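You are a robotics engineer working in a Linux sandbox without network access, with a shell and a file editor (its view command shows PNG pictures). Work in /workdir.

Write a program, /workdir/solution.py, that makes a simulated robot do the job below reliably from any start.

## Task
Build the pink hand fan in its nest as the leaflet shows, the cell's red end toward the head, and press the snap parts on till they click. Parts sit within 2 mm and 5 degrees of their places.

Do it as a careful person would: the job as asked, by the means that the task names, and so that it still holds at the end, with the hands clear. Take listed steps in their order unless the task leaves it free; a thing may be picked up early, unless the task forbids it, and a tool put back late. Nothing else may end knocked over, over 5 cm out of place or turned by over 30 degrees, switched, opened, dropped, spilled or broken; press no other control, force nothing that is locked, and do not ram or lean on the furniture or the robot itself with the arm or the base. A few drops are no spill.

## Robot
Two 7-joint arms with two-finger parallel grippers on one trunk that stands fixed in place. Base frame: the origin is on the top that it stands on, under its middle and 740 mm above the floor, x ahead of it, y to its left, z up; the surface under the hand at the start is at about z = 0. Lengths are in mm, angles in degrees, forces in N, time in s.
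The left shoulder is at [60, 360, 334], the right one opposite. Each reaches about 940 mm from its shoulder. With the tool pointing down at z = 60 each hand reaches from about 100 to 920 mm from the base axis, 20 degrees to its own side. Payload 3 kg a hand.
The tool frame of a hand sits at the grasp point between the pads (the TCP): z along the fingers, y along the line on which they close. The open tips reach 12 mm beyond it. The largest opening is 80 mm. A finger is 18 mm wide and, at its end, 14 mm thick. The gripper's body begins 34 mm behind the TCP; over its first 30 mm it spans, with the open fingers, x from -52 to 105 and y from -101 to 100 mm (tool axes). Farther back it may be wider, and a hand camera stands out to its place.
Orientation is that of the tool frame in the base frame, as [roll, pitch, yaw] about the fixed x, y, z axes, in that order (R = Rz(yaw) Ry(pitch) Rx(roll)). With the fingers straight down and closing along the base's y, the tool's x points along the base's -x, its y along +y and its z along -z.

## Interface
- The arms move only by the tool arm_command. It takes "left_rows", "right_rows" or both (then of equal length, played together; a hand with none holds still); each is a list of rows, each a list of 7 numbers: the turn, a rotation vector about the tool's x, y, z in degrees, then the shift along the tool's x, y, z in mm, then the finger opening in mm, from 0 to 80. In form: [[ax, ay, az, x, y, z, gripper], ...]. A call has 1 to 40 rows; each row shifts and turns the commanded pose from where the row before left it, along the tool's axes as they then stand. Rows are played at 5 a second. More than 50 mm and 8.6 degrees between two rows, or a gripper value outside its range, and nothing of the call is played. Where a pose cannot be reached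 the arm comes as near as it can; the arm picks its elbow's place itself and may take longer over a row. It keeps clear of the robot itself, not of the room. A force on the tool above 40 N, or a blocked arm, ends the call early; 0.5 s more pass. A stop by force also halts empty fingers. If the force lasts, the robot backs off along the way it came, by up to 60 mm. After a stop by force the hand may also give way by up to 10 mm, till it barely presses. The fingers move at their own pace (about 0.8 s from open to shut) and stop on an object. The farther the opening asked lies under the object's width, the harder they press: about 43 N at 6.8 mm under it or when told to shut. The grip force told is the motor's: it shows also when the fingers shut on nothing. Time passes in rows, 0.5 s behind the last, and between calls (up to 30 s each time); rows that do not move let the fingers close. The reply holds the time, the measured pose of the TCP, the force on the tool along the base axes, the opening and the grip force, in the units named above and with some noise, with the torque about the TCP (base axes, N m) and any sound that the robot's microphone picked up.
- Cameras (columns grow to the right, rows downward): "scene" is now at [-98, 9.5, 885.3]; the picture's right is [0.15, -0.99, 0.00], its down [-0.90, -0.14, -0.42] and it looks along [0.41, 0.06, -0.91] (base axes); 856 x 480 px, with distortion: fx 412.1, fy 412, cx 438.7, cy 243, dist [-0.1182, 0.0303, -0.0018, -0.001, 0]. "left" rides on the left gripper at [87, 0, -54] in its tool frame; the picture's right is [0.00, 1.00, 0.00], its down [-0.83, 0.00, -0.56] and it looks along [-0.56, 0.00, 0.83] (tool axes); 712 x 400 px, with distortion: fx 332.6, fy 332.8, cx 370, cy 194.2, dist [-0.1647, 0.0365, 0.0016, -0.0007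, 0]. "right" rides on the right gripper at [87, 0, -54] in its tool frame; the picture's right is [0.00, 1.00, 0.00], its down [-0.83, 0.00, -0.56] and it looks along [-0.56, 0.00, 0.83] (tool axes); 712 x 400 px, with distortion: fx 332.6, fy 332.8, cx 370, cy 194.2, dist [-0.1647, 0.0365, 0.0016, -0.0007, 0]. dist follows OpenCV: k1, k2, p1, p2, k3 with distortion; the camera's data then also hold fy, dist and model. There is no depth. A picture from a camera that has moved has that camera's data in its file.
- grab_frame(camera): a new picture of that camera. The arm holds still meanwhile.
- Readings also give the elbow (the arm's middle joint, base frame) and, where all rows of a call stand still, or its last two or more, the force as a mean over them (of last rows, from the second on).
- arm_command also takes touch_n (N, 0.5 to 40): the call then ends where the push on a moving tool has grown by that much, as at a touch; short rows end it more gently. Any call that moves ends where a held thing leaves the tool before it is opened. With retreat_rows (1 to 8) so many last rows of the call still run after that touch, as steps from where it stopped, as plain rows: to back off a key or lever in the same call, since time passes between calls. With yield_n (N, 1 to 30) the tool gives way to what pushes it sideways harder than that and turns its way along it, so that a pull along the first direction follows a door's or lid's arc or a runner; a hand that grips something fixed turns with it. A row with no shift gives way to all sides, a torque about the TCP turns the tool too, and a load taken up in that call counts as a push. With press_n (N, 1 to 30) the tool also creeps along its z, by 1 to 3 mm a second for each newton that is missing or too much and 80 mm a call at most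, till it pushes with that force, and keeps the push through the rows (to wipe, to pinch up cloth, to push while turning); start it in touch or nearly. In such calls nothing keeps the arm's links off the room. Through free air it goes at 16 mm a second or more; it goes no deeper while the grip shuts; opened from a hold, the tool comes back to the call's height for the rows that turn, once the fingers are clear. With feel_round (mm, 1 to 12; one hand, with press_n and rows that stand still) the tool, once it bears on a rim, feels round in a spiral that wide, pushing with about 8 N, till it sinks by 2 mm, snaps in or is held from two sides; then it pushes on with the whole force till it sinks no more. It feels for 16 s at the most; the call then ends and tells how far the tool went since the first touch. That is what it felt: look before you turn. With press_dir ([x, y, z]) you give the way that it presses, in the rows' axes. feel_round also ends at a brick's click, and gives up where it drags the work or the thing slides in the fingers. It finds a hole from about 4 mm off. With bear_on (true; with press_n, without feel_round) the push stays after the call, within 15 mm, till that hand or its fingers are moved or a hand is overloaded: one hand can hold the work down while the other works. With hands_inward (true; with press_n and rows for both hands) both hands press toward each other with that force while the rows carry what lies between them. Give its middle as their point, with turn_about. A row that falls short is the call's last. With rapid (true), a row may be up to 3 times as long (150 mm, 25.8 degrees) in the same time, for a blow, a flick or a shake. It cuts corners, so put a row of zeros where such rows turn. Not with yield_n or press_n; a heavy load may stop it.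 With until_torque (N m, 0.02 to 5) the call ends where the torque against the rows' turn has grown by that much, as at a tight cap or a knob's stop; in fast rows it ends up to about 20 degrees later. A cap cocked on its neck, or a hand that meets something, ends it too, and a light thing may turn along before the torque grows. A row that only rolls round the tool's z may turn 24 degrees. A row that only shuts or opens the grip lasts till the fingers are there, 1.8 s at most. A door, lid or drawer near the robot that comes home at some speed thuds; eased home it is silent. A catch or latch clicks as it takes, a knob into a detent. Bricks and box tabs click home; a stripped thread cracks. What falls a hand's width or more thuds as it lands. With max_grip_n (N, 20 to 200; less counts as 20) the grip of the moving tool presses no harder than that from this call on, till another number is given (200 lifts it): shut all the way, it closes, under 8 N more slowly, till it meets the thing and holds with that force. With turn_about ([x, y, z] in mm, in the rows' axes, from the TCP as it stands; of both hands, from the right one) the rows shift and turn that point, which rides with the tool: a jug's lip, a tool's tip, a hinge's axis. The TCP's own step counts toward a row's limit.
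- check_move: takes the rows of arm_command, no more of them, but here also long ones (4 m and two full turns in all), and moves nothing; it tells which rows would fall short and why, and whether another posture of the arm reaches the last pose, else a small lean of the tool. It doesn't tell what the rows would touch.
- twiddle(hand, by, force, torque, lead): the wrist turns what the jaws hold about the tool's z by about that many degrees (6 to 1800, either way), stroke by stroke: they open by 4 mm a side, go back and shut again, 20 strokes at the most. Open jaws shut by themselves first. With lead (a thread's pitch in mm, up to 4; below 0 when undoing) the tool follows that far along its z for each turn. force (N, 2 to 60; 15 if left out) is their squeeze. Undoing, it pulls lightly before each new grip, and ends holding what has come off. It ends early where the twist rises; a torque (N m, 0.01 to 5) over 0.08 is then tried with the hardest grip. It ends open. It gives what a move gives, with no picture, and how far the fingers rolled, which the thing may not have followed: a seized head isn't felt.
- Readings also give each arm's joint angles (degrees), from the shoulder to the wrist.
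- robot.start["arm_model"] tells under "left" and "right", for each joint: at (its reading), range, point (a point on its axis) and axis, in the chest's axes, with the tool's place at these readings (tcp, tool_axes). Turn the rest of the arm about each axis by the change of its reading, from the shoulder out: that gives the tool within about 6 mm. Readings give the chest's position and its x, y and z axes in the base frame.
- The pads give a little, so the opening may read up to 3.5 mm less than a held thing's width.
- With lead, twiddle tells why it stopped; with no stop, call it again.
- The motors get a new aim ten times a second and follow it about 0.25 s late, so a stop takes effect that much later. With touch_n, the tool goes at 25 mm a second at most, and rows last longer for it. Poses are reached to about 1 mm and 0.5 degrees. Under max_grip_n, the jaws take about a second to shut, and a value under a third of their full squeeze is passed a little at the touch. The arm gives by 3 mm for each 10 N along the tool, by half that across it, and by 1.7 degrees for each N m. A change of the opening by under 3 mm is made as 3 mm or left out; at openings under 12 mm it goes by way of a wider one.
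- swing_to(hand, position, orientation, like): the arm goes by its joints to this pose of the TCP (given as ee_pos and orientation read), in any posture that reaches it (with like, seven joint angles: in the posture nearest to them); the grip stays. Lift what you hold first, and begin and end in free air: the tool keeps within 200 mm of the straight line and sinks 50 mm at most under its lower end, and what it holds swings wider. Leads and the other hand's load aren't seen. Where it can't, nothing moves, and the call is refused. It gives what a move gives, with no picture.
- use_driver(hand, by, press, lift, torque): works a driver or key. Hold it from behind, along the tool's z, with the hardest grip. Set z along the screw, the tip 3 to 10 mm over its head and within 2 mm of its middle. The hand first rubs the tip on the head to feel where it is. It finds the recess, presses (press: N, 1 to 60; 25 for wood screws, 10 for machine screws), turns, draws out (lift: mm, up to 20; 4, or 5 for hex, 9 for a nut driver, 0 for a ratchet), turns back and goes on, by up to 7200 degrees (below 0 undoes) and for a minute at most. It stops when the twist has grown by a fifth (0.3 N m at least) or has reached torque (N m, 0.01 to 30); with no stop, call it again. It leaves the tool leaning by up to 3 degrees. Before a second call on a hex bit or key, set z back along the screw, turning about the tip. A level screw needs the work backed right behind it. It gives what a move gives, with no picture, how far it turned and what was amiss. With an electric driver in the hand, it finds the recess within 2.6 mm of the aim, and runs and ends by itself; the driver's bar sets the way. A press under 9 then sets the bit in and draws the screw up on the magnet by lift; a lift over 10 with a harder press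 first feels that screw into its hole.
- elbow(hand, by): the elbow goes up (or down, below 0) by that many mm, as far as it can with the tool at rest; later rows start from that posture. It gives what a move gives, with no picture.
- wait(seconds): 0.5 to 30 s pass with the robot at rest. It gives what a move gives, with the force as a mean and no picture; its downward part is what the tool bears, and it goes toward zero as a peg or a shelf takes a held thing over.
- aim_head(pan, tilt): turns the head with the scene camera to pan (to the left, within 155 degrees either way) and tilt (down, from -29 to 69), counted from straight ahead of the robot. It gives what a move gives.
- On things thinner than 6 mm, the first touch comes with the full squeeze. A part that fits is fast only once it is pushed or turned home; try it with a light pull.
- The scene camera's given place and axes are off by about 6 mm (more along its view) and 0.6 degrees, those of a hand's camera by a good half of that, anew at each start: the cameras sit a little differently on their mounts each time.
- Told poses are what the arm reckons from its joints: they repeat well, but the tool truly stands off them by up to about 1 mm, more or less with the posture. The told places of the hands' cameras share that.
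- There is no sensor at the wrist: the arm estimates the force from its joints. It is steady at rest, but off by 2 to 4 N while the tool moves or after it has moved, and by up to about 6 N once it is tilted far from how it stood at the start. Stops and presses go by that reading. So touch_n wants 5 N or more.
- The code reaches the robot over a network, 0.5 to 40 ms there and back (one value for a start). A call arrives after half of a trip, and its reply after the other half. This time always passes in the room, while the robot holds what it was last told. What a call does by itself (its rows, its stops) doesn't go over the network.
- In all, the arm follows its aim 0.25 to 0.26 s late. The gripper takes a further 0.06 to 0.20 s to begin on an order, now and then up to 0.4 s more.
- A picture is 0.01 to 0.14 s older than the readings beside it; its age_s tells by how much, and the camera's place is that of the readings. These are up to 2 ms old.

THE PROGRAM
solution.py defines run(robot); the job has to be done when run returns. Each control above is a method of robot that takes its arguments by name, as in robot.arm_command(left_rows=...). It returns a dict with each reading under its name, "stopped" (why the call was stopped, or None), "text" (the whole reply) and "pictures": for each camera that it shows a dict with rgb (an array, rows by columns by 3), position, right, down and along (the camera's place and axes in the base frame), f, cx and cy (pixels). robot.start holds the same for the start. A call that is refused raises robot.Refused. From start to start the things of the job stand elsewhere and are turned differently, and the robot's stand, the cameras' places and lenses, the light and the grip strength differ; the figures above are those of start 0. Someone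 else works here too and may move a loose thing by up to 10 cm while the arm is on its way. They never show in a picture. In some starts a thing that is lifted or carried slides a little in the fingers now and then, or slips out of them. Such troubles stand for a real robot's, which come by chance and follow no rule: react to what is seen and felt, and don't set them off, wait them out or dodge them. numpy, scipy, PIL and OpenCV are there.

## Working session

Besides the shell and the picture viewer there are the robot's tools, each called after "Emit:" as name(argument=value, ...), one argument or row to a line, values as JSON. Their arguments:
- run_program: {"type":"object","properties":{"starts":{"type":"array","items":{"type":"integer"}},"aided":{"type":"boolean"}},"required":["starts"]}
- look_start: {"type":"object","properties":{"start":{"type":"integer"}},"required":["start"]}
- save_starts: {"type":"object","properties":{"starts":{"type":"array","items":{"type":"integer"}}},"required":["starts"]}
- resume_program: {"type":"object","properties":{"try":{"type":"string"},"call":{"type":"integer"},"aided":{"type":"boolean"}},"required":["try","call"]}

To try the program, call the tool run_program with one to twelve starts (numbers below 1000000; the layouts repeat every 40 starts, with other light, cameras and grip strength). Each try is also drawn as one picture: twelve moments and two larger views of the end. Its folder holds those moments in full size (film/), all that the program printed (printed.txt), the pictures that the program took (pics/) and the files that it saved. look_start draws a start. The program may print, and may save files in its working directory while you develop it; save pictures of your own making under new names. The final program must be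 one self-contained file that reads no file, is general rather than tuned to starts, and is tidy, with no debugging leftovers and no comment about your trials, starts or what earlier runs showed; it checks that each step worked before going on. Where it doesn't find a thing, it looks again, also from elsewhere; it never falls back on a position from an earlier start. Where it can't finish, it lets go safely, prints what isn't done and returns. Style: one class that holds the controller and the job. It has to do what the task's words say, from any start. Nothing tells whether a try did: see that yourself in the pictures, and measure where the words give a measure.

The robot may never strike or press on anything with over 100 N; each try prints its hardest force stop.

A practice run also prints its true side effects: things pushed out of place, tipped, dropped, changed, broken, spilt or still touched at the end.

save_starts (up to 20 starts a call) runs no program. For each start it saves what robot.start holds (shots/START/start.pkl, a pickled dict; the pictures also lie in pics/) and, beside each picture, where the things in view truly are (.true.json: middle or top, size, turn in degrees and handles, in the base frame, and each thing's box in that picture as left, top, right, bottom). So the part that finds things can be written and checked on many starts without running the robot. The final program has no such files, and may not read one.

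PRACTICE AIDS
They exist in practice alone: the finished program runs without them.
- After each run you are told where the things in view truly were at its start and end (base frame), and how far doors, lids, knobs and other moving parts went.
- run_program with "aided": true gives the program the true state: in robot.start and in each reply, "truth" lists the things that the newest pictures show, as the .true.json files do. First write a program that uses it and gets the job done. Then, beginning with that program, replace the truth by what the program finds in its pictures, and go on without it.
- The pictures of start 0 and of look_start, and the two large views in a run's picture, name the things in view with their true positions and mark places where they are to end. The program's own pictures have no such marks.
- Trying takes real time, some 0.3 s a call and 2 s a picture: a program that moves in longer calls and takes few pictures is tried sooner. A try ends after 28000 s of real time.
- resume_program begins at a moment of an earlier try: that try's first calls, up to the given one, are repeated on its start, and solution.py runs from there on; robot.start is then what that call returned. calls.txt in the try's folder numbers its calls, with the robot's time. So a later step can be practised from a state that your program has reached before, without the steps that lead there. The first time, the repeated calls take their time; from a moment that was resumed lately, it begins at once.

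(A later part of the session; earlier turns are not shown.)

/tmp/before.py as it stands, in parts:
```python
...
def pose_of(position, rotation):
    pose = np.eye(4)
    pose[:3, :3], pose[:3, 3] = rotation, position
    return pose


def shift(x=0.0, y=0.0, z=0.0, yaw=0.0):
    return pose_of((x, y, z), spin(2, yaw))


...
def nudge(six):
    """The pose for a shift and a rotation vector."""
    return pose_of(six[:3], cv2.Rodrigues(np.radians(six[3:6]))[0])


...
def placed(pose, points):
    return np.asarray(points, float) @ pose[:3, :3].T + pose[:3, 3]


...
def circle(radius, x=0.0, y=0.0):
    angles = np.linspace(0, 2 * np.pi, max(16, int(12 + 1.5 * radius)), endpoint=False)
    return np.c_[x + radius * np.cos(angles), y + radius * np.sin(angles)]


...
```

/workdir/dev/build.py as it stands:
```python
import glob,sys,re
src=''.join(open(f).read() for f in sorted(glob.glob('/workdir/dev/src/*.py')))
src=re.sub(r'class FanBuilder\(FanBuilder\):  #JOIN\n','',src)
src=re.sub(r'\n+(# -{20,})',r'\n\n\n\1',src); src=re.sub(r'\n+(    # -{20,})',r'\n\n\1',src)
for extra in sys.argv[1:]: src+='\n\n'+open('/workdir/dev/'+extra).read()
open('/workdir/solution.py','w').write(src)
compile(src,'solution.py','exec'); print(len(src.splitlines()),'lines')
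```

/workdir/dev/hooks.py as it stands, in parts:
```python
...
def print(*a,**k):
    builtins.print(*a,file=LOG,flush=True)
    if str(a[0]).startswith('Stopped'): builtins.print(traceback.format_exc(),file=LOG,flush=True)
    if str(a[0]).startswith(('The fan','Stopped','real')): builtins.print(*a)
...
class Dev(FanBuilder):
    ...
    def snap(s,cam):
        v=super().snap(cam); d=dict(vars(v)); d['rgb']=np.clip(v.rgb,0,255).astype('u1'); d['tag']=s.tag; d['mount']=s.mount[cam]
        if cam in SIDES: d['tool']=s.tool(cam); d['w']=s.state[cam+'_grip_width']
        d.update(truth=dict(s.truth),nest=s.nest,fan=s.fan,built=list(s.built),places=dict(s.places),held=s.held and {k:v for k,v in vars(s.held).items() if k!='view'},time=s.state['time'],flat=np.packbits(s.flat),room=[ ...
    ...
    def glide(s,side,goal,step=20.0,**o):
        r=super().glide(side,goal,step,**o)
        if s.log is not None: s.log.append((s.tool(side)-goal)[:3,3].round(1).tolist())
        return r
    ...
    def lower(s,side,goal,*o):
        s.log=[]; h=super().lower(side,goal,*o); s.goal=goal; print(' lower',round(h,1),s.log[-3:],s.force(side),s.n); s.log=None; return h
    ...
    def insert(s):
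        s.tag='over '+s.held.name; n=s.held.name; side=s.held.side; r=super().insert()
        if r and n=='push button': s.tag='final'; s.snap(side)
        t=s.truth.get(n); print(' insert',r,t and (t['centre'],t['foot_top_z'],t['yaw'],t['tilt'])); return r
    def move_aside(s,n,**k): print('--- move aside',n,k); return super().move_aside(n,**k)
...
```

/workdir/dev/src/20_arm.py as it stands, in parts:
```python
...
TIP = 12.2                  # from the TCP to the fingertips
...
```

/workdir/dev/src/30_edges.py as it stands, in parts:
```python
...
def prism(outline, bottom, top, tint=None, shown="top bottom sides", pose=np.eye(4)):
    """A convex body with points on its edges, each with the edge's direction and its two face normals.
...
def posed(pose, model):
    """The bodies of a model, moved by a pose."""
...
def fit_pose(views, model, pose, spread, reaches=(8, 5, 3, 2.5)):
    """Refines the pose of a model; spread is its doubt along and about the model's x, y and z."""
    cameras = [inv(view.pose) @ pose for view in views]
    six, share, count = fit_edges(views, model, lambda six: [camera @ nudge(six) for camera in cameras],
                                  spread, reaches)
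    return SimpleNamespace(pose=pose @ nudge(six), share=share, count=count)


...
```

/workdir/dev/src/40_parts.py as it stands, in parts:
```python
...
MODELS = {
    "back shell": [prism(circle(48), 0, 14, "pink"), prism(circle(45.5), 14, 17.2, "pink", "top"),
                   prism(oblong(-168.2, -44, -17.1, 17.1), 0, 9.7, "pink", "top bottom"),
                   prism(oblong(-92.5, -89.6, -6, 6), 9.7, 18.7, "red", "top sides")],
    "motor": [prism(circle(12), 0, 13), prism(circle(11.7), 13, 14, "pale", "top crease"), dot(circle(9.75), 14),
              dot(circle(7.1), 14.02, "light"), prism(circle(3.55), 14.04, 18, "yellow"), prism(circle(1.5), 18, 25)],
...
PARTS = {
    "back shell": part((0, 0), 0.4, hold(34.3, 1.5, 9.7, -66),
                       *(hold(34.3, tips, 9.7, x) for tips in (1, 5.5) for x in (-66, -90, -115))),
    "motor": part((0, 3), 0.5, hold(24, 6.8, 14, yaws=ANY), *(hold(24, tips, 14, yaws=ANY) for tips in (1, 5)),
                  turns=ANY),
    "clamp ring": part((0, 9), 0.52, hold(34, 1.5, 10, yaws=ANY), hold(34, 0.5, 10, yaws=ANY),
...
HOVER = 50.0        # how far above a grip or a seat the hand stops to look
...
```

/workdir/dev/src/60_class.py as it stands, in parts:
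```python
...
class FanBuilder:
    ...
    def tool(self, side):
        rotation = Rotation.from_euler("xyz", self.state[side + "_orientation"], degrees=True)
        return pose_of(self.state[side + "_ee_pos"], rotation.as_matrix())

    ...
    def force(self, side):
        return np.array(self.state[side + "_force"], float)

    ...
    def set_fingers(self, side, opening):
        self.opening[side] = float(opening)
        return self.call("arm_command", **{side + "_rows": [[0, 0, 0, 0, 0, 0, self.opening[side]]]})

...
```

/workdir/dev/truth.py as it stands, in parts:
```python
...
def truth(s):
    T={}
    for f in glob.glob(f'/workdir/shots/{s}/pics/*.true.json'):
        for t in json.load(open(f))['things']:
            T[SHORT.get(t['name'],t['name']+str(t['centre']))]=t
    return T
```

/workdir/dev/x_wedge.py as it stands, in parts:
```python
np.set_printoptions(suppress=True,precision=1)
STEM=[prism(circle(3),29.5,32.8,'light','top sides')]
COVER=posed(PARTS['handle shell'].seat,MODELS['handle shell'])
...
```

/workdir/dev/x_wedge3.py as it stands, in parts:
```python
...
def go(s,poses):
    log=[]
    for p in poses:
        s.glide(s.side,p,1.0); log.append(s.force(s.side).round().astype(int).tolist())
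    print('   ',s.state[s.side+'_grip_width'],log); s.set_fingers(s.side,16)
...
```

Emit:
resume_program(
  try="052_start2049",
  call=358,
  aided=true,
)

```text
start 2049: the program ran to its end; ended at 554 s after 109 calls; force stops 0; side effects: none; picture: runs/059_start2049/film.png
truly, at the start (base frame, mm): fan back shell middle [361.0, 213.0, 10.0], turned -102.0 degrees; small fan motor middle [412.0, -299.0, 13.0], turned 78.0 degrees; switch board middle [217.0, -228.0, 10.0], turned 97.0 degrees; motor clamp ring middle [425.0, -78.0, 5.0], turned 73.0 degrees; six-bladed rotor middle [550.0, -281.0, 7.0], turned 82.0 degrees; front guard middle [466.0, 361.0, 16.0], turned -76.0 degrees; guard badge middle [137.0, -80.0, 5.0], turned 129.0 degrees; rechargeable cell middle [290.0, -384.0, 9.0], turned -91.0 degrees; handle shell middle [261.0, 352.0, 9.0], turned -124.0 degrees; push button middle [191.0, 84.0, 5.0], turned 25.0 degrees; hand fan leaflet middle [627.0, 30.0, 133.0], turned -90.0 degrees; unfinished fan middle [381.0, -463.0, 34.0], turned -93.0 degrees; unfinished fan middle [466.0, -548.0, 34.0], turned -87.0 degrees; cell rest middle [288.0, -135.0, 9.0], turned -90.0 degrees
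truly, at the end (base frame, mm): fan back shell middle [353.0, 29.0, 20.0], turned -90.0 degrees; switch board middle [341.0, 29.0, 34.0], turned -89.0 degrees; motor clamp ring middle [413.0, 29.0, 24.0], turned 133.0 degrees; six-bladed rotor middle [413.0, 29.0, 37.0], turned 152.0 degrees; front guard middle [413.0, 29.0, 40.0], turned -76.0 degrees; guard badge middle [413.0, 29.0, 53.0], turned 129.0 degrees; handle shell middle [304.0, 29.0, 29.0], turned -90.0 degrees; push button middle [191.0, 84.0, 5.0], turned 25.0 degrees; cell rest middle [288.0, -135.0, 9.0], turned -90.0 degrees; hand fan leaflet middle [627.0, 30.0, 133.0], turned -90.0 degrees
 heard snap
pressed [-0.3  0.1] [0. 0.] 0.0 0 [24.0, 44.0] [353.0, 30.0, 20.0] 0
    4.5 [[1, -1, 0], [3, -2, -2], [0, -2, 1]]
lift [-0.1 -0. ] [0. 0.] -2.0 0 [24.0, 44.0] [353.0, 30.0, 20.0] 0
    4.3 [[1, -1, 9], [0, -2, 15], [2, 0, 22], [1, -1, 27], [-1, -3, 36]]
lever+ [ 0.1 -0.6] [ 0. -1.] -3.0 0 [24.0, 44.0] [353.0, 31.0, 20.0] 0
    4.5 [[2, 0, 7], [2, 2, 13], [1, 4, 24], [-2, 3, 26], [-4, 6, 36]]
lever- [-0.  -0.3] [ 0. -1.] -1.0 0 [24.0, 44.0] [353.0, 30.0, 20.0] 0
    4.3 [[-1, -1, 6], [0, -4, 3], [1, 1, 9], [0, 1, 10], [1, -1, 10], [2, 0, 12]]
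twist [ 0.1 -0.1] [0. 0.] -3.0 0 [24.0, 44.0] [353.0, 29.0, 20.0] 0
    4.5 [[3, -4, 4], [6, -6, 4], [10, -10, 6], [7, -8, 13]]
shove [-0.2  0.2] [0. 0.] 1.0 0 [24.0, 44.0] [353.0, 29.0, 20.0] 0
```

```bash
cd /workdir && sed -i 's/        s.glide(s.side,p,1.0); log/        s.glide(s.side,p,1.0); s.aim[s.side]=p; log/' dev/x_wedge3.py && python dev/build.py x_wedge.py x_wedge3.py
```

```text
1934 lines
```

Emit:
resume_program(
  try="052_start2049",
  call=358,
  aided=true,
)

```text
start 2049: the program ran to its end; ended at 459 s after 21 calls; force stops 0; side effects: none; picture: runs/060_start2049/film.png
truly, at the start (base frame, mm): fan back shell middle [361.0, 213.0, 10.0], turned -102.0 degrees; small fan motor middle [412.0, -299.0, 13.0], turned 78.0 degrees; switch board middle [217.0, -228.0, 10.0], turned 97.0 degrees; motor clamp ring middle [425.0, -78.0, 5.0], turned 73.0 degrees; six-bladed rotor middle [550.0, -281.0, 7.0], turned 82.0 degrees; front guard middle [466.0, 361.0, 16.0], turned -76.0 degrees; guard badge middle [137.0, -80.0, 5.0], turned 129.0 degrees; rechargeable cell middle [290.0, -384.0, 9.0], turned -91.0 degrees; handle shell middle [261.0, 352.0, 9.0], turned -124.0 degrees; push button middle [191.0, 84.0, 5.0], turned 25.0 degrees; hand fan leaflet middle [627.0, 30.0, 133.0], turned -90.0 degrees; unfinished fan middle [381.0, -463.0, 34.0], turned -93.0 degrees; unfinished fan middle [466.0, -548.0, 34.0], turned -87.0 degrees; cell rest middle [288.0, -135.0, 9.0], turned -90.0 degrees
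truly, at the end (base frame, mm): fan back shell middle [353.0, 30.0, 20.0], turned -90.0 degrees; switch board middle [342.0, 29.0, 34.0], turned -90.0 degrees; motor clamp ring middle [413.0, 30.0, 24.0], turned 133.0 degrees; six-bladed rotor middle [413.0, 30.0, 37.0], turned 150.0 degrees; front guard middle [413.0, 30.0, 40.0], turned -76.0 degrees; guard badge middle [413.0, 30.0, 53.0], turned 129.0 degrees; handle shell middle [305.0, 30.0, 29.0], turned -90.0 degrees; push button middle [191.0, 84.0, 5.0], turned 25.0 degrees; cell rest middle [288.0, -135.0, 9.0], turned -90.0 degrees; hand fan leaflet middle [627.0, 30.0, 133.0], turned -90.0 degrees
 heard snap
pressed [ 0.3 -0.1] [ 1. -1.] 0.0 0 [24.0, 44.0] [353.0, 30.0, 20.0] 0
```

Emit:
resume_program(
  try="052_start2049",
  call=358,
  aided=true,
)

```text
start 2049: the program ran to its end; ended at 457 s after 19 calls; force stops 0; side effects: none; picture: runs/061_start2049/film.png
truly, at the start (base frame, mm): fan back shell middle [361.0, 213.0, 10.0], turned -102.0 degrees; small fan motor middle [412.0, -299.0, 13.0], turned 78.0 degrees; switch board middle [217.0, -228.0, 10.0], turned 97.0 degrees; motor clamp ring middle [425.0, -78.0, 5.0], turned 73.0 degrees; six-bladed rotor middle [550.0, -281.0, 7.0], turned 82.0 degrees; front guard middle [466.0, 361.0, 16.0], turned -76.0 degrees; guard badge middle [137.0, -80.0, 5.0], turned 129.0 degrees; rechargeable cell middle [290.0, -384.0, 9.0], turned -91.0 degrees; handle shell middle [261.0, 352.0, 9.0], turned -124.0 degrees; push button middle [191.0, 84.0, 5.0], turned 25.0 degrees; hand fan leaflet middle [627.0, 30.0, 133.0], turned -90.0 degrees; unfinished fan middle [381.0, -463.0, 34.0], turned -93.0 degrees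; unfinished fan middle [466.0, -548.0, 34.0], turned -87.0 degrees; cell rest middle [288.0, -135.0, 9.0], turned -90.0 degrees
truly, at the end (base frame, mm): fan back shell middle [353.0, 29.0, 20.0], turned -90.0 degrees; switch board middle [341.0, 29.0, 34.0], turned -90.0 degrees; motor clamp ring middle [413.0, 29.0, 24.0], turned 133.0 degrees; six-bladed rotor middle [414.0, 30.0, 37.0], turned 150.0 degrees; front guard middle [413.0, 29.0, 40.0], turned -76.0 degrees; guard badge middle [413.0, 29.0, 53.0], turned 129.0 degrees; handle shell middle [305.0, 29.0, 29.0], turned -90.0 degrees; push button middle [191.0, 84.0, 5.0], turned 25.0 degrees; cell rest middle [288.0, -135.0, 9.0], turned -90.0 degrees; hand fan leaflet middle [627.0, 30.0, 133.0], turned -90.0 degrees
 heard snap
pressed [-0.3  0. ] [0. 0.] 0.0 0 [24.0, 44.0] [353.0, 29.0, 20.0] 0
```

Emit:
resume_program(
  try="052_start2049",
  call=358,
  aided=true,
)

```text
start 2049: the program ran to its end; ended at 458 s after 21 calls; force stops 0; side effects: none; picture: runs/062_start2049/film.png
truly, at the start (base frame, mm): fan back shell middle [361.0, 213.0, 10.0], turned -102.0 degrees; small fan motor middle [412.0, -299.0, 13.0], turned 78.0 degrees; switch board middle [217.0, -228.0, 10.0], turned 97.0 degrees; motor clamp ring middle [425.0, -78.0, 5.0], turned 73.0 degrees; six-bladed rotor middle [550.0, -281.0, 7.0], turned 82.0 degrees; front guard middle [466.0, 361.0, 16.0], turned -76.0 degrees; guard badge middle [137.0, -80.0, 5.0], turned 129.0 degrees; rechargeable cell middle [290.0, -384.0, 9.0], turned -91.0 degrees; handle shell middle [261.0, 352.0, 9.0], turned -124.0 degrees; push button middle [191.0, 84.0, 5.0], turned 25.0 degrees; hand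 fan leaflet middle [627.0, 30.0, 133.0], turned -90.0 degrees; unfinished fan middle [381.0, -463.0, 34.0], turned -93.0 degrees; unfinished fan middle [466.0, -548.0, 34.0], turned -87.0 degrees; cell rest middle [288.0, -135.0, 9.0], turned -90.0 degrees
truly, at the end (base frame, mm): fan back shell middle [353.0, 30.0, 20.0], turned -90.0 degrees; switch board middle [341.0, 30.0, 34.0], turned -89.0 degrees; motor clamp ring middle [413.0, 30.0, 24.0], turned 133.0 degrees; six-bladed rotor middle [413.0, 30.0, 37.0], turned 150.0 degrees; front guard middle [413.0, 30.0, 40.0], turned -76.0 degrees; guard badge middle [413.0, 30.0, 53.0], turned 129.0 degrees; handle shell middle [304.0, 30.0, 29.0], turned -90.0 degrees; push button middle [191.0, 84.0, 5.0], turned 25.0 degrees; cell rest middle [288.0, -135.0, 9.0], turned -90.0 degrees; hand fan leaflet middle [627.0, 30.0, 133.0], turned -90.0 degrees
 heard snap
pressed [0.3 0.3] [0. 0.] 1.0 0 [24.0, 44.0] [353.0, 30.0, 20.0] 0
```

Emit:
resume_program(
  try="052_start2049",
  call=358,
  aided=true,
)

```text
start 2049: the program ran to its end; ended at 458 s after 21 calls; force stops 0; side effects: none; picture: runs/063_start2049/film.png
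truly, at the start (base frame, mm): fan back shell middle [361.0, 213.0, 10.0], turned -102.0 degrees; small fan motor middle [412.0, -299.0, 13.0], turned 78.0 degrees; switch board middle [217.0, -228.0, 10.0], turned 97.0 degrees; motor clamp ring middle [425.0, -78.0, 5.0], turned 73.0 degrees; six-bladed rotor middle [550.0, -281.0, 7.0], turned 82.0 degrees; front guard middle [466.0, 361.0, 16.0], turned -76.0 degrees; guard badge middle [137.0, -80.0, 5.0], turned 129.0 degrees; rechargeable cell middle [290.0, -384.0, 9.0], turned -91.0 degrees; handle shell middle [261.0, 352.0, 9.0], turned -124.0 degrees; push button middle [191.0, 84.0, 5.0], turned 25.0 degrees; hand fan leaflet middle [627.0, 30.0, 133.0], turned -90.0 degrees; unfinished fan middle [381.0, -463.0, 34.0], turned -93.0 degrees; unfinished fan middle [466.0, -548.0, 34.0], turned -87.0 degrees; cell rest middle [288.0, -135.0, 9.0], turned -90.0 degrees
truly, at the end (base frame, mm): fan back shell middle [352.0, 30.0, 20.0], turned -90.0 degrees; switch board middle [341.0, 30.0, 34.0], turned -87.0 degrees; motor clamp ring middle [412.0, 30.0, 24.0], turned 133.0 degrees; six-bladed rotor middle [413.0, 30.0, 37.0], turned 150.0 degrees; front guard middle [412.0, 30.0, 40.0], turned -76.0 degrees; guard badge middle [412.0, 30.0, 53.0], turned 129.0 degrees; handle shell middle [304.0, 29.0, 29.0], turned -89.0 degrees; push button middle [191.0, 84.0, 5.0], turned 25.0 degrees; cell rest middle [288.0, -135.0, 9.0], turned -90.0 degrees; hand fan leaflet middle [627.0, 30.0, 133.0], turned -90.0 degrees
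 heard snap
pressed [-0.1  0.7] [1. 0.] 3.0 0 [24.0, 44.0] [352.0, 30.0, 20.0] 0
```

Emit:
resume_program(
  try="052_start2049",
  call=358,
  aided=true,
)

```text
start 2049: the program ran to its end; ended at 457 s after 19 calls; force stops 0; side effects: none; picture: runs/064_start2049/film.png
truly, at the start (base frame, mm): fan back shell middle [361.0, 213.0, 10.0], turned -102.0 degrees; small fan motor middle [412.0, -299.0, 13.0], turned 78.0 degrees; switch board middle [217.0, -228.0, 10.0], turned 97.0 degrees; motor clamp ring middle [425.0, -78.0, 5.0], turned 73.0 degrees; six-bladed rotor middle [550.0, -281.0, 7.0], turned 82.0 degrees; front guard middle [466.0, 361.0, 16.0], turned -76.0 degrees; guard badge middle [137.0, -80.0, 5.0], turned 129.0 degrees; rechargeable cell middle [290.0, -384.0, 9.0], turned -91.0 degrees; handle shell middle [261.0, 352.0, 9.0], turned -124.0 degrees; push button middle [191.0, 84.0, 5.0], turned 25.0 degrees; hand fan leaflet middle [627.0, 30.0, 133.0], turned -90.0 degrees; unfinished fan middle [381.0, -463.0, 34.0], turned -93.0 degrees; unfinished fan middle [466.0, -548.0, 34.0], turned -87.0 degrees; cell rest middle [288.0, -135.0, 9.0], turned -90.0 degrees
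truly, at the end (base frame, mm): fan back shell middle [353.0, 30.0, 20.0], turned -90.0 degrees; switch board middle [341.0, 30.0, 34.0], turned -90.0 degrees; motor clamp ring middle [413.0, 30.0, 24.0], turned 133.0 degrees; six-bladed rotor middle [413.0, 30.0, 37.0], turned 150.0 degrees; front guard middle [413.0, 30.0, 40.0], turned -76.0 degrees; guard badge middle [413.0, 30.0, 53.0], turned 129.0 degrees; handle shell middle [304.0, 30.0, 29.0], turned -90.0 degrees; push button middle [191.0, 84.0, 5.0], turned 25.0 degrees; cell rest middle [288.0, -135.0, 9.0], turned -90.0 degrees; hand fan leaflet middle [627.0, 30.0, 133.0], turned -90.0 degrees
 heard snap
pressed [-0.1  0. ] [0. 0.] 0.0 0 [24.0, 44.0] [353.0, 30.0, 20.0] 0
```

Emit:
resume_program(
  try="052_start2049",
  call=358,
  aided=true,
)

```text
start 2049: the program ran to its end; ended at 457 s after 19 calls; force stops 0; side effects: none; picture: runs/065_start2049/film.png
truly, at the start (base frame, mm): fan back shell middle [361.0, 213.0, 10.0], turned -102.0 degrees; small fan motor middle [412.0, -299.0, 13.0], turned 78.0 degrees; switch board middle [217.0, -228.0, 10.0], turned 97.0 degrees; motor clamp ring middle [425.0, -78.0, 5.0], turned 73.0 degrees; six-bladed rotor middle [550.0, -281.0, 7.0], turned 82.0 degrees; front guard middle [466.0, 361.0, 16.0], turned -76.0 degrees; guard badge middle [137.0, -80.0, 5.0], turned 129.0 degrees; rechargeable cell middle [290.0, -384.0, 9.0], turned -91.0 degrees; handle shell middle [261.0, 352.0, 9.0], turned -124.0 degrees; push button middle [191.0, 84.0, 5.0], turned 25.0 degrees; hand fan leaflet middle [627.0, 30.0, 133.0], turned -90.0 degrees; unfinished fan middle [381.0, -463.0, 34.0], turned -93.0 degrees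; unfinished fan middle [466.0, -548.0, 34.0], turned -87.0 degrees; cell rest middle [288.0, -135.0, 9.0], turned -90.0 degrees
truly, at the end (base frame, mm): fan back shell middle [353.0, 30.0, 20.0], turned -90.0 degrees; switch board middle [341.0, 30.0, 34.0], turned -90.0 degrees; motor clamp ring middle [413.0, 30.0, 24.0], turned 133.0 degrees; six-bladed rotor middle [413.0, 30.0, 37.0], turned 150.0 degrees; front guard middle [413.0, 30.0, 40.0], turned -76.0 degrees; guard badge middle [413.0, 30.0, 53.0], turned 129.0 degrees; handle shell middle [305.0, 30.0, 29.0], turned -90.0 degrees; push button middle [191.0, 84.0, 5.0], turned 25.0 degrees; cell rest middle [288.0, -135.0, 9.0], turned -90.0 degrees; hand fan leaflet middle [627.0, 30.0, 133.0], turned -90.0 degrees
 heard snap
pressed [0.  0.1] [0. 0.] 0.0 0 [24.0, 44.0] [353.0, 30.0, 20.0] 0
```

Emit:
resume_program(
  try="052_start2049",
  call=358,
  aided=true,
)

```text
start 2049: the program ran to its end; ended at 458 s after 21 calls; force stops 0; side effects: none; picture: runs/066_start2049/film.png
truly, at the start (base frame, mm): fan back shell middle [361.0, 213.0, 10.0], turned -102.0 degrees; small fan motor middle [412.0, -299.0, 13.0], turned 78.0 degrees; switch board middle [217.0, -228.0, 10.0], turned 97.0 degrees; motor clamp ring middle [425.0, -78.0, 5.0], turned 73.0 degrees; six-bladed rotor middle [550.0, -281.0, 7.0], turned 82.0 degrees; front guard middle [466.0, 361.0, 16.0], turned -76.0 degrees; guard badge middle [137.0, -80.0, 5.0], turned 129.0 degrees; rechargeable cell middle [290.0, -384.0, 9.0], turned -91.0 degrees; handle shell middle [261.0, 352.0, 9.0], turned -124.0 degrees; push button middle [191.0, 84.0, 5.0], turned 25.0 degrees; hand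 fan leaflet middle [627.0, 30.0, 133.0], turned -90.0 degrees; unfinished fan middle [381.0, -463.0, 34.0], turned -93.0 degrees; unfinished fan middle [466.0, -548.0, 34.0], turned -87.0 degrees; cell rest middle [288.0, -135.0, 9.0], turned -90.0 degrees
truly, at the end (base frame, mm): fan back shell middle [352.0, 30.0, 20.0], turned -90.0 degrees; switch board middle [340.0, 30.0, 34.0], turned -90.0 degrees; motor clamp ring middle [412.0, 30.0, 24.0], turned 133.0 degrees; six-bladed rotor middle [413.0, 30.0, 37.0], turned 150.0 degrees; front guard middle [412.0, 30.0, 40.0], turned -76.0 degrees; guard badge middle [412.0, 30.0, 53.0], turned 129.0 degrees; handle shell middle [304.0, 30.0, 29.0], turned -90.0 degrees; push button middle [191.0, 84.0, 5.0], turned 25.0 degrees; cell rest middle [288.0, -135.0, 9.0], turned -90.0 degrees; hand fan leaflet middle [627.0, 30.0, 133.0], turned -90.0 degrees
 heard snap
pressed [-0.4  0. ] [0. 0.] 0.0 0 [24.0, 44.0] [352.0, 30.0, 20.0] 0
```

Emit:
resume_program(
  try="052_start2049",
  call=358,
  aided=true,
)

```text
start 2049: the program ran to its end; ended at 458 s after 21 calls; force stops 0; side effects: none; picture: runs/067_start2049/film.png
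truly, at the start (base frame, mm): fan back shell middle [361.0, 213.0, 10.0], turned -102.0 degrees; small fan motor middle [412.0, -299.0, 13.0], turned 78.0 degrees; switch board middle [217.0, -228.0, 10.0], turned 97.0 degrees; motor clamp ring middle [425.0, -78.0, 5.0], turned 73.0 degrees; six-bladed rotor middle [550.0, -281.0, 7.0], turned 82.0 degrees; front guard middle [466.0, 361.0, 16.0], turned -76.0 degrees; guard badge middle [137.0, -80.0, 5.0], turned 129.0 degrees; rechargeable cell middle [290.0, -384.0, 9.0], turned -91.0 degrees; handle shell middle [261.0, 352.0, 9.0], turned -124.0 degrees; push button middle [191.0, 84.0, 5.0], turned 25.0 degrees; hand fan leaflet middle [627.0, 30.0, 133.0], turned -90.0 degrees; unfinished fan middle [381.0, -463.0, 34.0], turned -93.0 degrees; unfinished fan middle [466.0, -548.0, 34.0], turned -87.0 degrees; cell rest middle [288.0, -135.0, 9.0], turned -90.0 degrees
truly, at the end (base frame, mm): fan back shell middle [353.0, 30.0, 20.0], turned -90.0 degrees; switch board middle [341.0, 30.0, 34.0], turned -89.0 degrees; motor clamp ring middle [413.0, 30.0, 24.0], turned 133.0 degrees; six-bladed rotor middle [413.0, 30.0, 37.0], turned 150.0 degrees; front guard middle [413.0, 30.0, 40.0], turned -76.0 degrees; guard badge middle [413.0, 30.0, 53.0], turned 129.0 degrees; handle shell middle [304.0, 30.0, 29.0], turned -90.0 degrees; push button middle [191.0, 84.0, 5.0], turned 25.0 degrees; cell rest middle [288.0, -135.0, 9.0], turned -90.0 degrees; hand fan leaflet middle [627.0, 30.0, 133.0], turned -90.0 degrees
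 heard snap
pressed [0.1 0. ] [0. 0.] 1.0 0 [24.0, 44.0] [353.0, 30.0, 20.0] 0
```

Emit:
resume_program(
  try="052_start2049",
  call=358,
  aided=true,
)

```text
start 2049: the program ran to its end; ended at 457 s after 19 calls; force stops 0; side effects: none; picture: runs/068_start2049/film.png
truly, at the start (base frame, mm): fan back shell middle [361.0, 213.0, 10.0], turned -102.0 degrees; small fan motor middle [412.0, -299.0, 13.0], turned 78.0 degrees; switch board middle [217.0, -228.0, 10.0], turned 97.0 degrees; motor clamp ring middle [425.0, -78.0, 5.0], turned 73.0 degrees; six-bladed rotor middle [550.0, -281.0, 7.0], turned 82.0 degrees; front guard middle [466.0, 361.0, 16.0], turned -76.0 degrees; guard badge middle [137.0, -80.0, 5.0], turned 129.0 degrees; rechargeable cell middle [290.0, -384.0, 9.0], turned -91.0 degrees; handle shell middle [261.0, 352.0, 9.0], turned -124.0 degrees; push button middle [191.0, 84.0, 5.0], turned 25.0 degrees; hand fan leaflet middle [627.0, 30.0, 133.0], turned -90.0 degrees; unfinished fan middle [381.0, -463.0, 34.0], turned -93.0 degrees; unfinished fan middle [466.0, -548.0, 34.0], turned -87.0 degrees; cell rest middle [288.0, -135.0, 9.0], turned -90.0 degrees
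truly, at the end (base frame, mm): fan back shell middle [353.0, 30.0, 20.0], turned -90.0 degrees; switch board middle [341.0, 30.0, 34.0], turned -90.0 degrees; motor clamp ring middle [413.0, 30.0, 24.0], turned 133.0 degrees; six-bladed rotor middle [413.0, 30.0, 37.0], turned 150.0 degrees; front guard middle [413.0, 30.0, 40.0], turned -76.0 degrees; guard badge middle [413.0, 30.0, 53.0], turned 129.0 degrees; handle shell middle [305.0, 29.0, 29.0], turned -90.0 degrees; push button middle [191.0, 84.0, 5.0], turned 25.0 degrees; cell rest middle [288.0, -135.0, 9.0], turned -90.0 degrees; hand fan leaflet middle [627.0, 30.0, 133.0], turned -90.0 degrees
 heard snap
pressed [-0.2  0. ] [0. 0.] 0.0 0 [24.0, 44.0] [353.0, 30.0, 20.0] 0
```

Emit:
resume_program(
  try="052_start2049",
  call=358,
  aided=true,
)

```text
start 2049: the program ran to its end; ended at 457 s after 19 calls; force stops 0; side effects: none; picture: runs/069_start2049/film.png
truly, at the start (base frame, mm): fan back shell middle [361.0, 213.0, 10.0], turned -102.0 degrees; small fan motor middle [412.0, -299.0, 13.0], turned 78.0 degrees; switch board middle [217.0, -228.0, 10.0], turned 97.0 degrees; motor clamp ring middle [425.0, -78.0, 5.0], turned 73.0 degrees; six-bladed rotor middle [550.0, -281.0, 7.0], turned 82.0 degrees; front guard middle [466.0, 361.0, 16.0], turned -76.0 degrees; guard badge middle [137.0, -80.0, 5.0], turned 129.0 degrees; rechargeable cell middle [290.0, -384.0, 9.0], turned -91.0 degrees; handle shell middle [261.0, 352.0, 9.0], turned -124.0 degrees; push button middle [191.0, 84.0, 5.0], turned 25.0 degrees; hand fan leaflet middle [627.0, 30.0, 133.0], turned -90.0 degrees; unfinished fan middle [381.0, -463.0, 34.0], turned -93.0 degrees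; unfinished fan middle [466.0, -548.0, 34.0], turned -87.0 degrees; cell rest middle [288.0, -135.0, 9.0], turned -90.0 degrees
truly, at the end (base frame, mm): fan back shell middle [353.0, 30.0, 20.0], turned -90.0 degrees; switch board middle [342.0, 29.0, 34.0], turned -90.0 degrees; motor clamp ring middle [413.0, 30.0, 24.0], turned 133.0 degrees; six-bladed rotor middle [413.0, 30.0, 37.0], turned 150.0 degrees; front guard middle [413.0, 30.0, 40.0], turned -76.0 degrees; guard badge middle [413.0, 30.0, 53.0], turned 129.0 degrees; handle shell middle [305.0, 29.0, 29.0], turned -90.0 degrees; push button middle [191.0, 84.0, 5.0], turned 25.0 degrees; cell rest middle [288.0, -135.0, 9.0], turned -90.0 degrees; hand fan leaflet middle [627.0, 30.0, 133.0], turned -90.0 degrees
 heard snap
pressed [0.4 0. ] [ 1. -1.] 0.0 0 [24.0, 44.0] [353.0, 30.0, 20.0] 0
```

```bash
cd /workdir; cat > dev/x_free.py <<'E'
STEM=[prism(circle(3),29.5,32.8,'light','top sides')]
COVER=posed(PARTS['handle shell'].seat,MODELS['handle shell'])
class Dev2(Dev):
    def gauge(s,label):
        s.set_fingers(s.side,30); s.glide(s.side,shift(z=HOVER)@s.top,12); s.tag='gauge '+label; v=s.snap(s.side)
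        cov=fit_pose([v],COVER,s.fanp,[1,1,.5,.05,.05,.5],(6,4,2.5,2.5))
        st=fit_pose([v],posed(shift(-68),STEM),cov.pose,[2,2,.02,.01,.01,.01],(8,6,4,2.5,2.5)); o=(inv(cov.pose)@st.pose)[:2,3]
        s.top=pose_of(np.r_[placed(cov.pose,(-68,0,0))[:2],s.top[2,3]],s.top[:3,:3])
        t,u=s.truth['switch board'],s.truth['back shell']; s.off=o; s.wedged=t['foot_top_z'][0]<24 or t['tilt']>0
        print('GAUGE',label,o.round(1),np.subtract(t['centre'],u['centre'])[:2]+(12,0),t['yaw']-u['yaw'],t['tilt'],t['foot_top_z'],u['centre'],u['tilt'],'WEDGED' if s.wedged else '')
    def grab(s,load):
        side=s.side; top=shift(*(s.off*0.8),0)@s.top@shift(z=32.8-27.4); s.set_fingers(side,16)
        s.lower(side,top,1); at=s.tool(side)
        at=shift(z=-load/3.3 if load else 0.7)@at; s.glide(side,at,1.5); s.set_fingers(side,0); s.aim[side]=at
        return at
    def go(s,poses):
        log=[]
        for p in poses:
            s.glide(s.side,p,1.0); s.aim[s.side]=p; log.append(s.force(s.side).round().astype(int).tolist())
        print('GAUGE    ',s.state[s.side+'_grip_width'],log); s.set_fingers(s.side,16)
    def lever(s,sign):
        at=s.grab(8); P=placed(at,(0,0,TIP))+(9*sign,0,0)
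        s.go([shift(*P)@nudge(np.r_[0,0,0,0,a*sign,0.])@shift(*-P)@at for a in (3,6,9,4,0)])
    def lift(s):
        at=s.grab(0); s.go([shift(z=z)@at for z in (2,4,0)])
    def shove(s):
        at=s.grab(6); d=-s.off/norm(s.off); s.go([shift(*d*k,0)@at for k in (2,4,6,1.5)])
    def twist(s):
        at=s.grab(6); s.go([at@shift(yaw=a) for a in (5,10,0,-5,-10,0)])
    def insert(s):
        n=s.held.name; side=s.held.side; r=super().insert()
        if r and n=='handle shell':
            s.side=side; s.fanp=s.nest_for[side]@s.fan; s.top=pose_of(placed(s.fanp,(-68,0,32.8+TIP)),s.goal[:3,:3]); s.gauge('pressed')
            for name,f in (('lift',s.lift),('lever+',lambda:s.lever(1)),('lever-',lambda:s.lever(-1)),('twist',s.twist),('shove',s.shove)):
                if s.wedged: f(); s.gauge(name)
        return r
Dev=Dev2
E
python dev/build.py hooks.py x_free.py
```

```text
2009 lines
```

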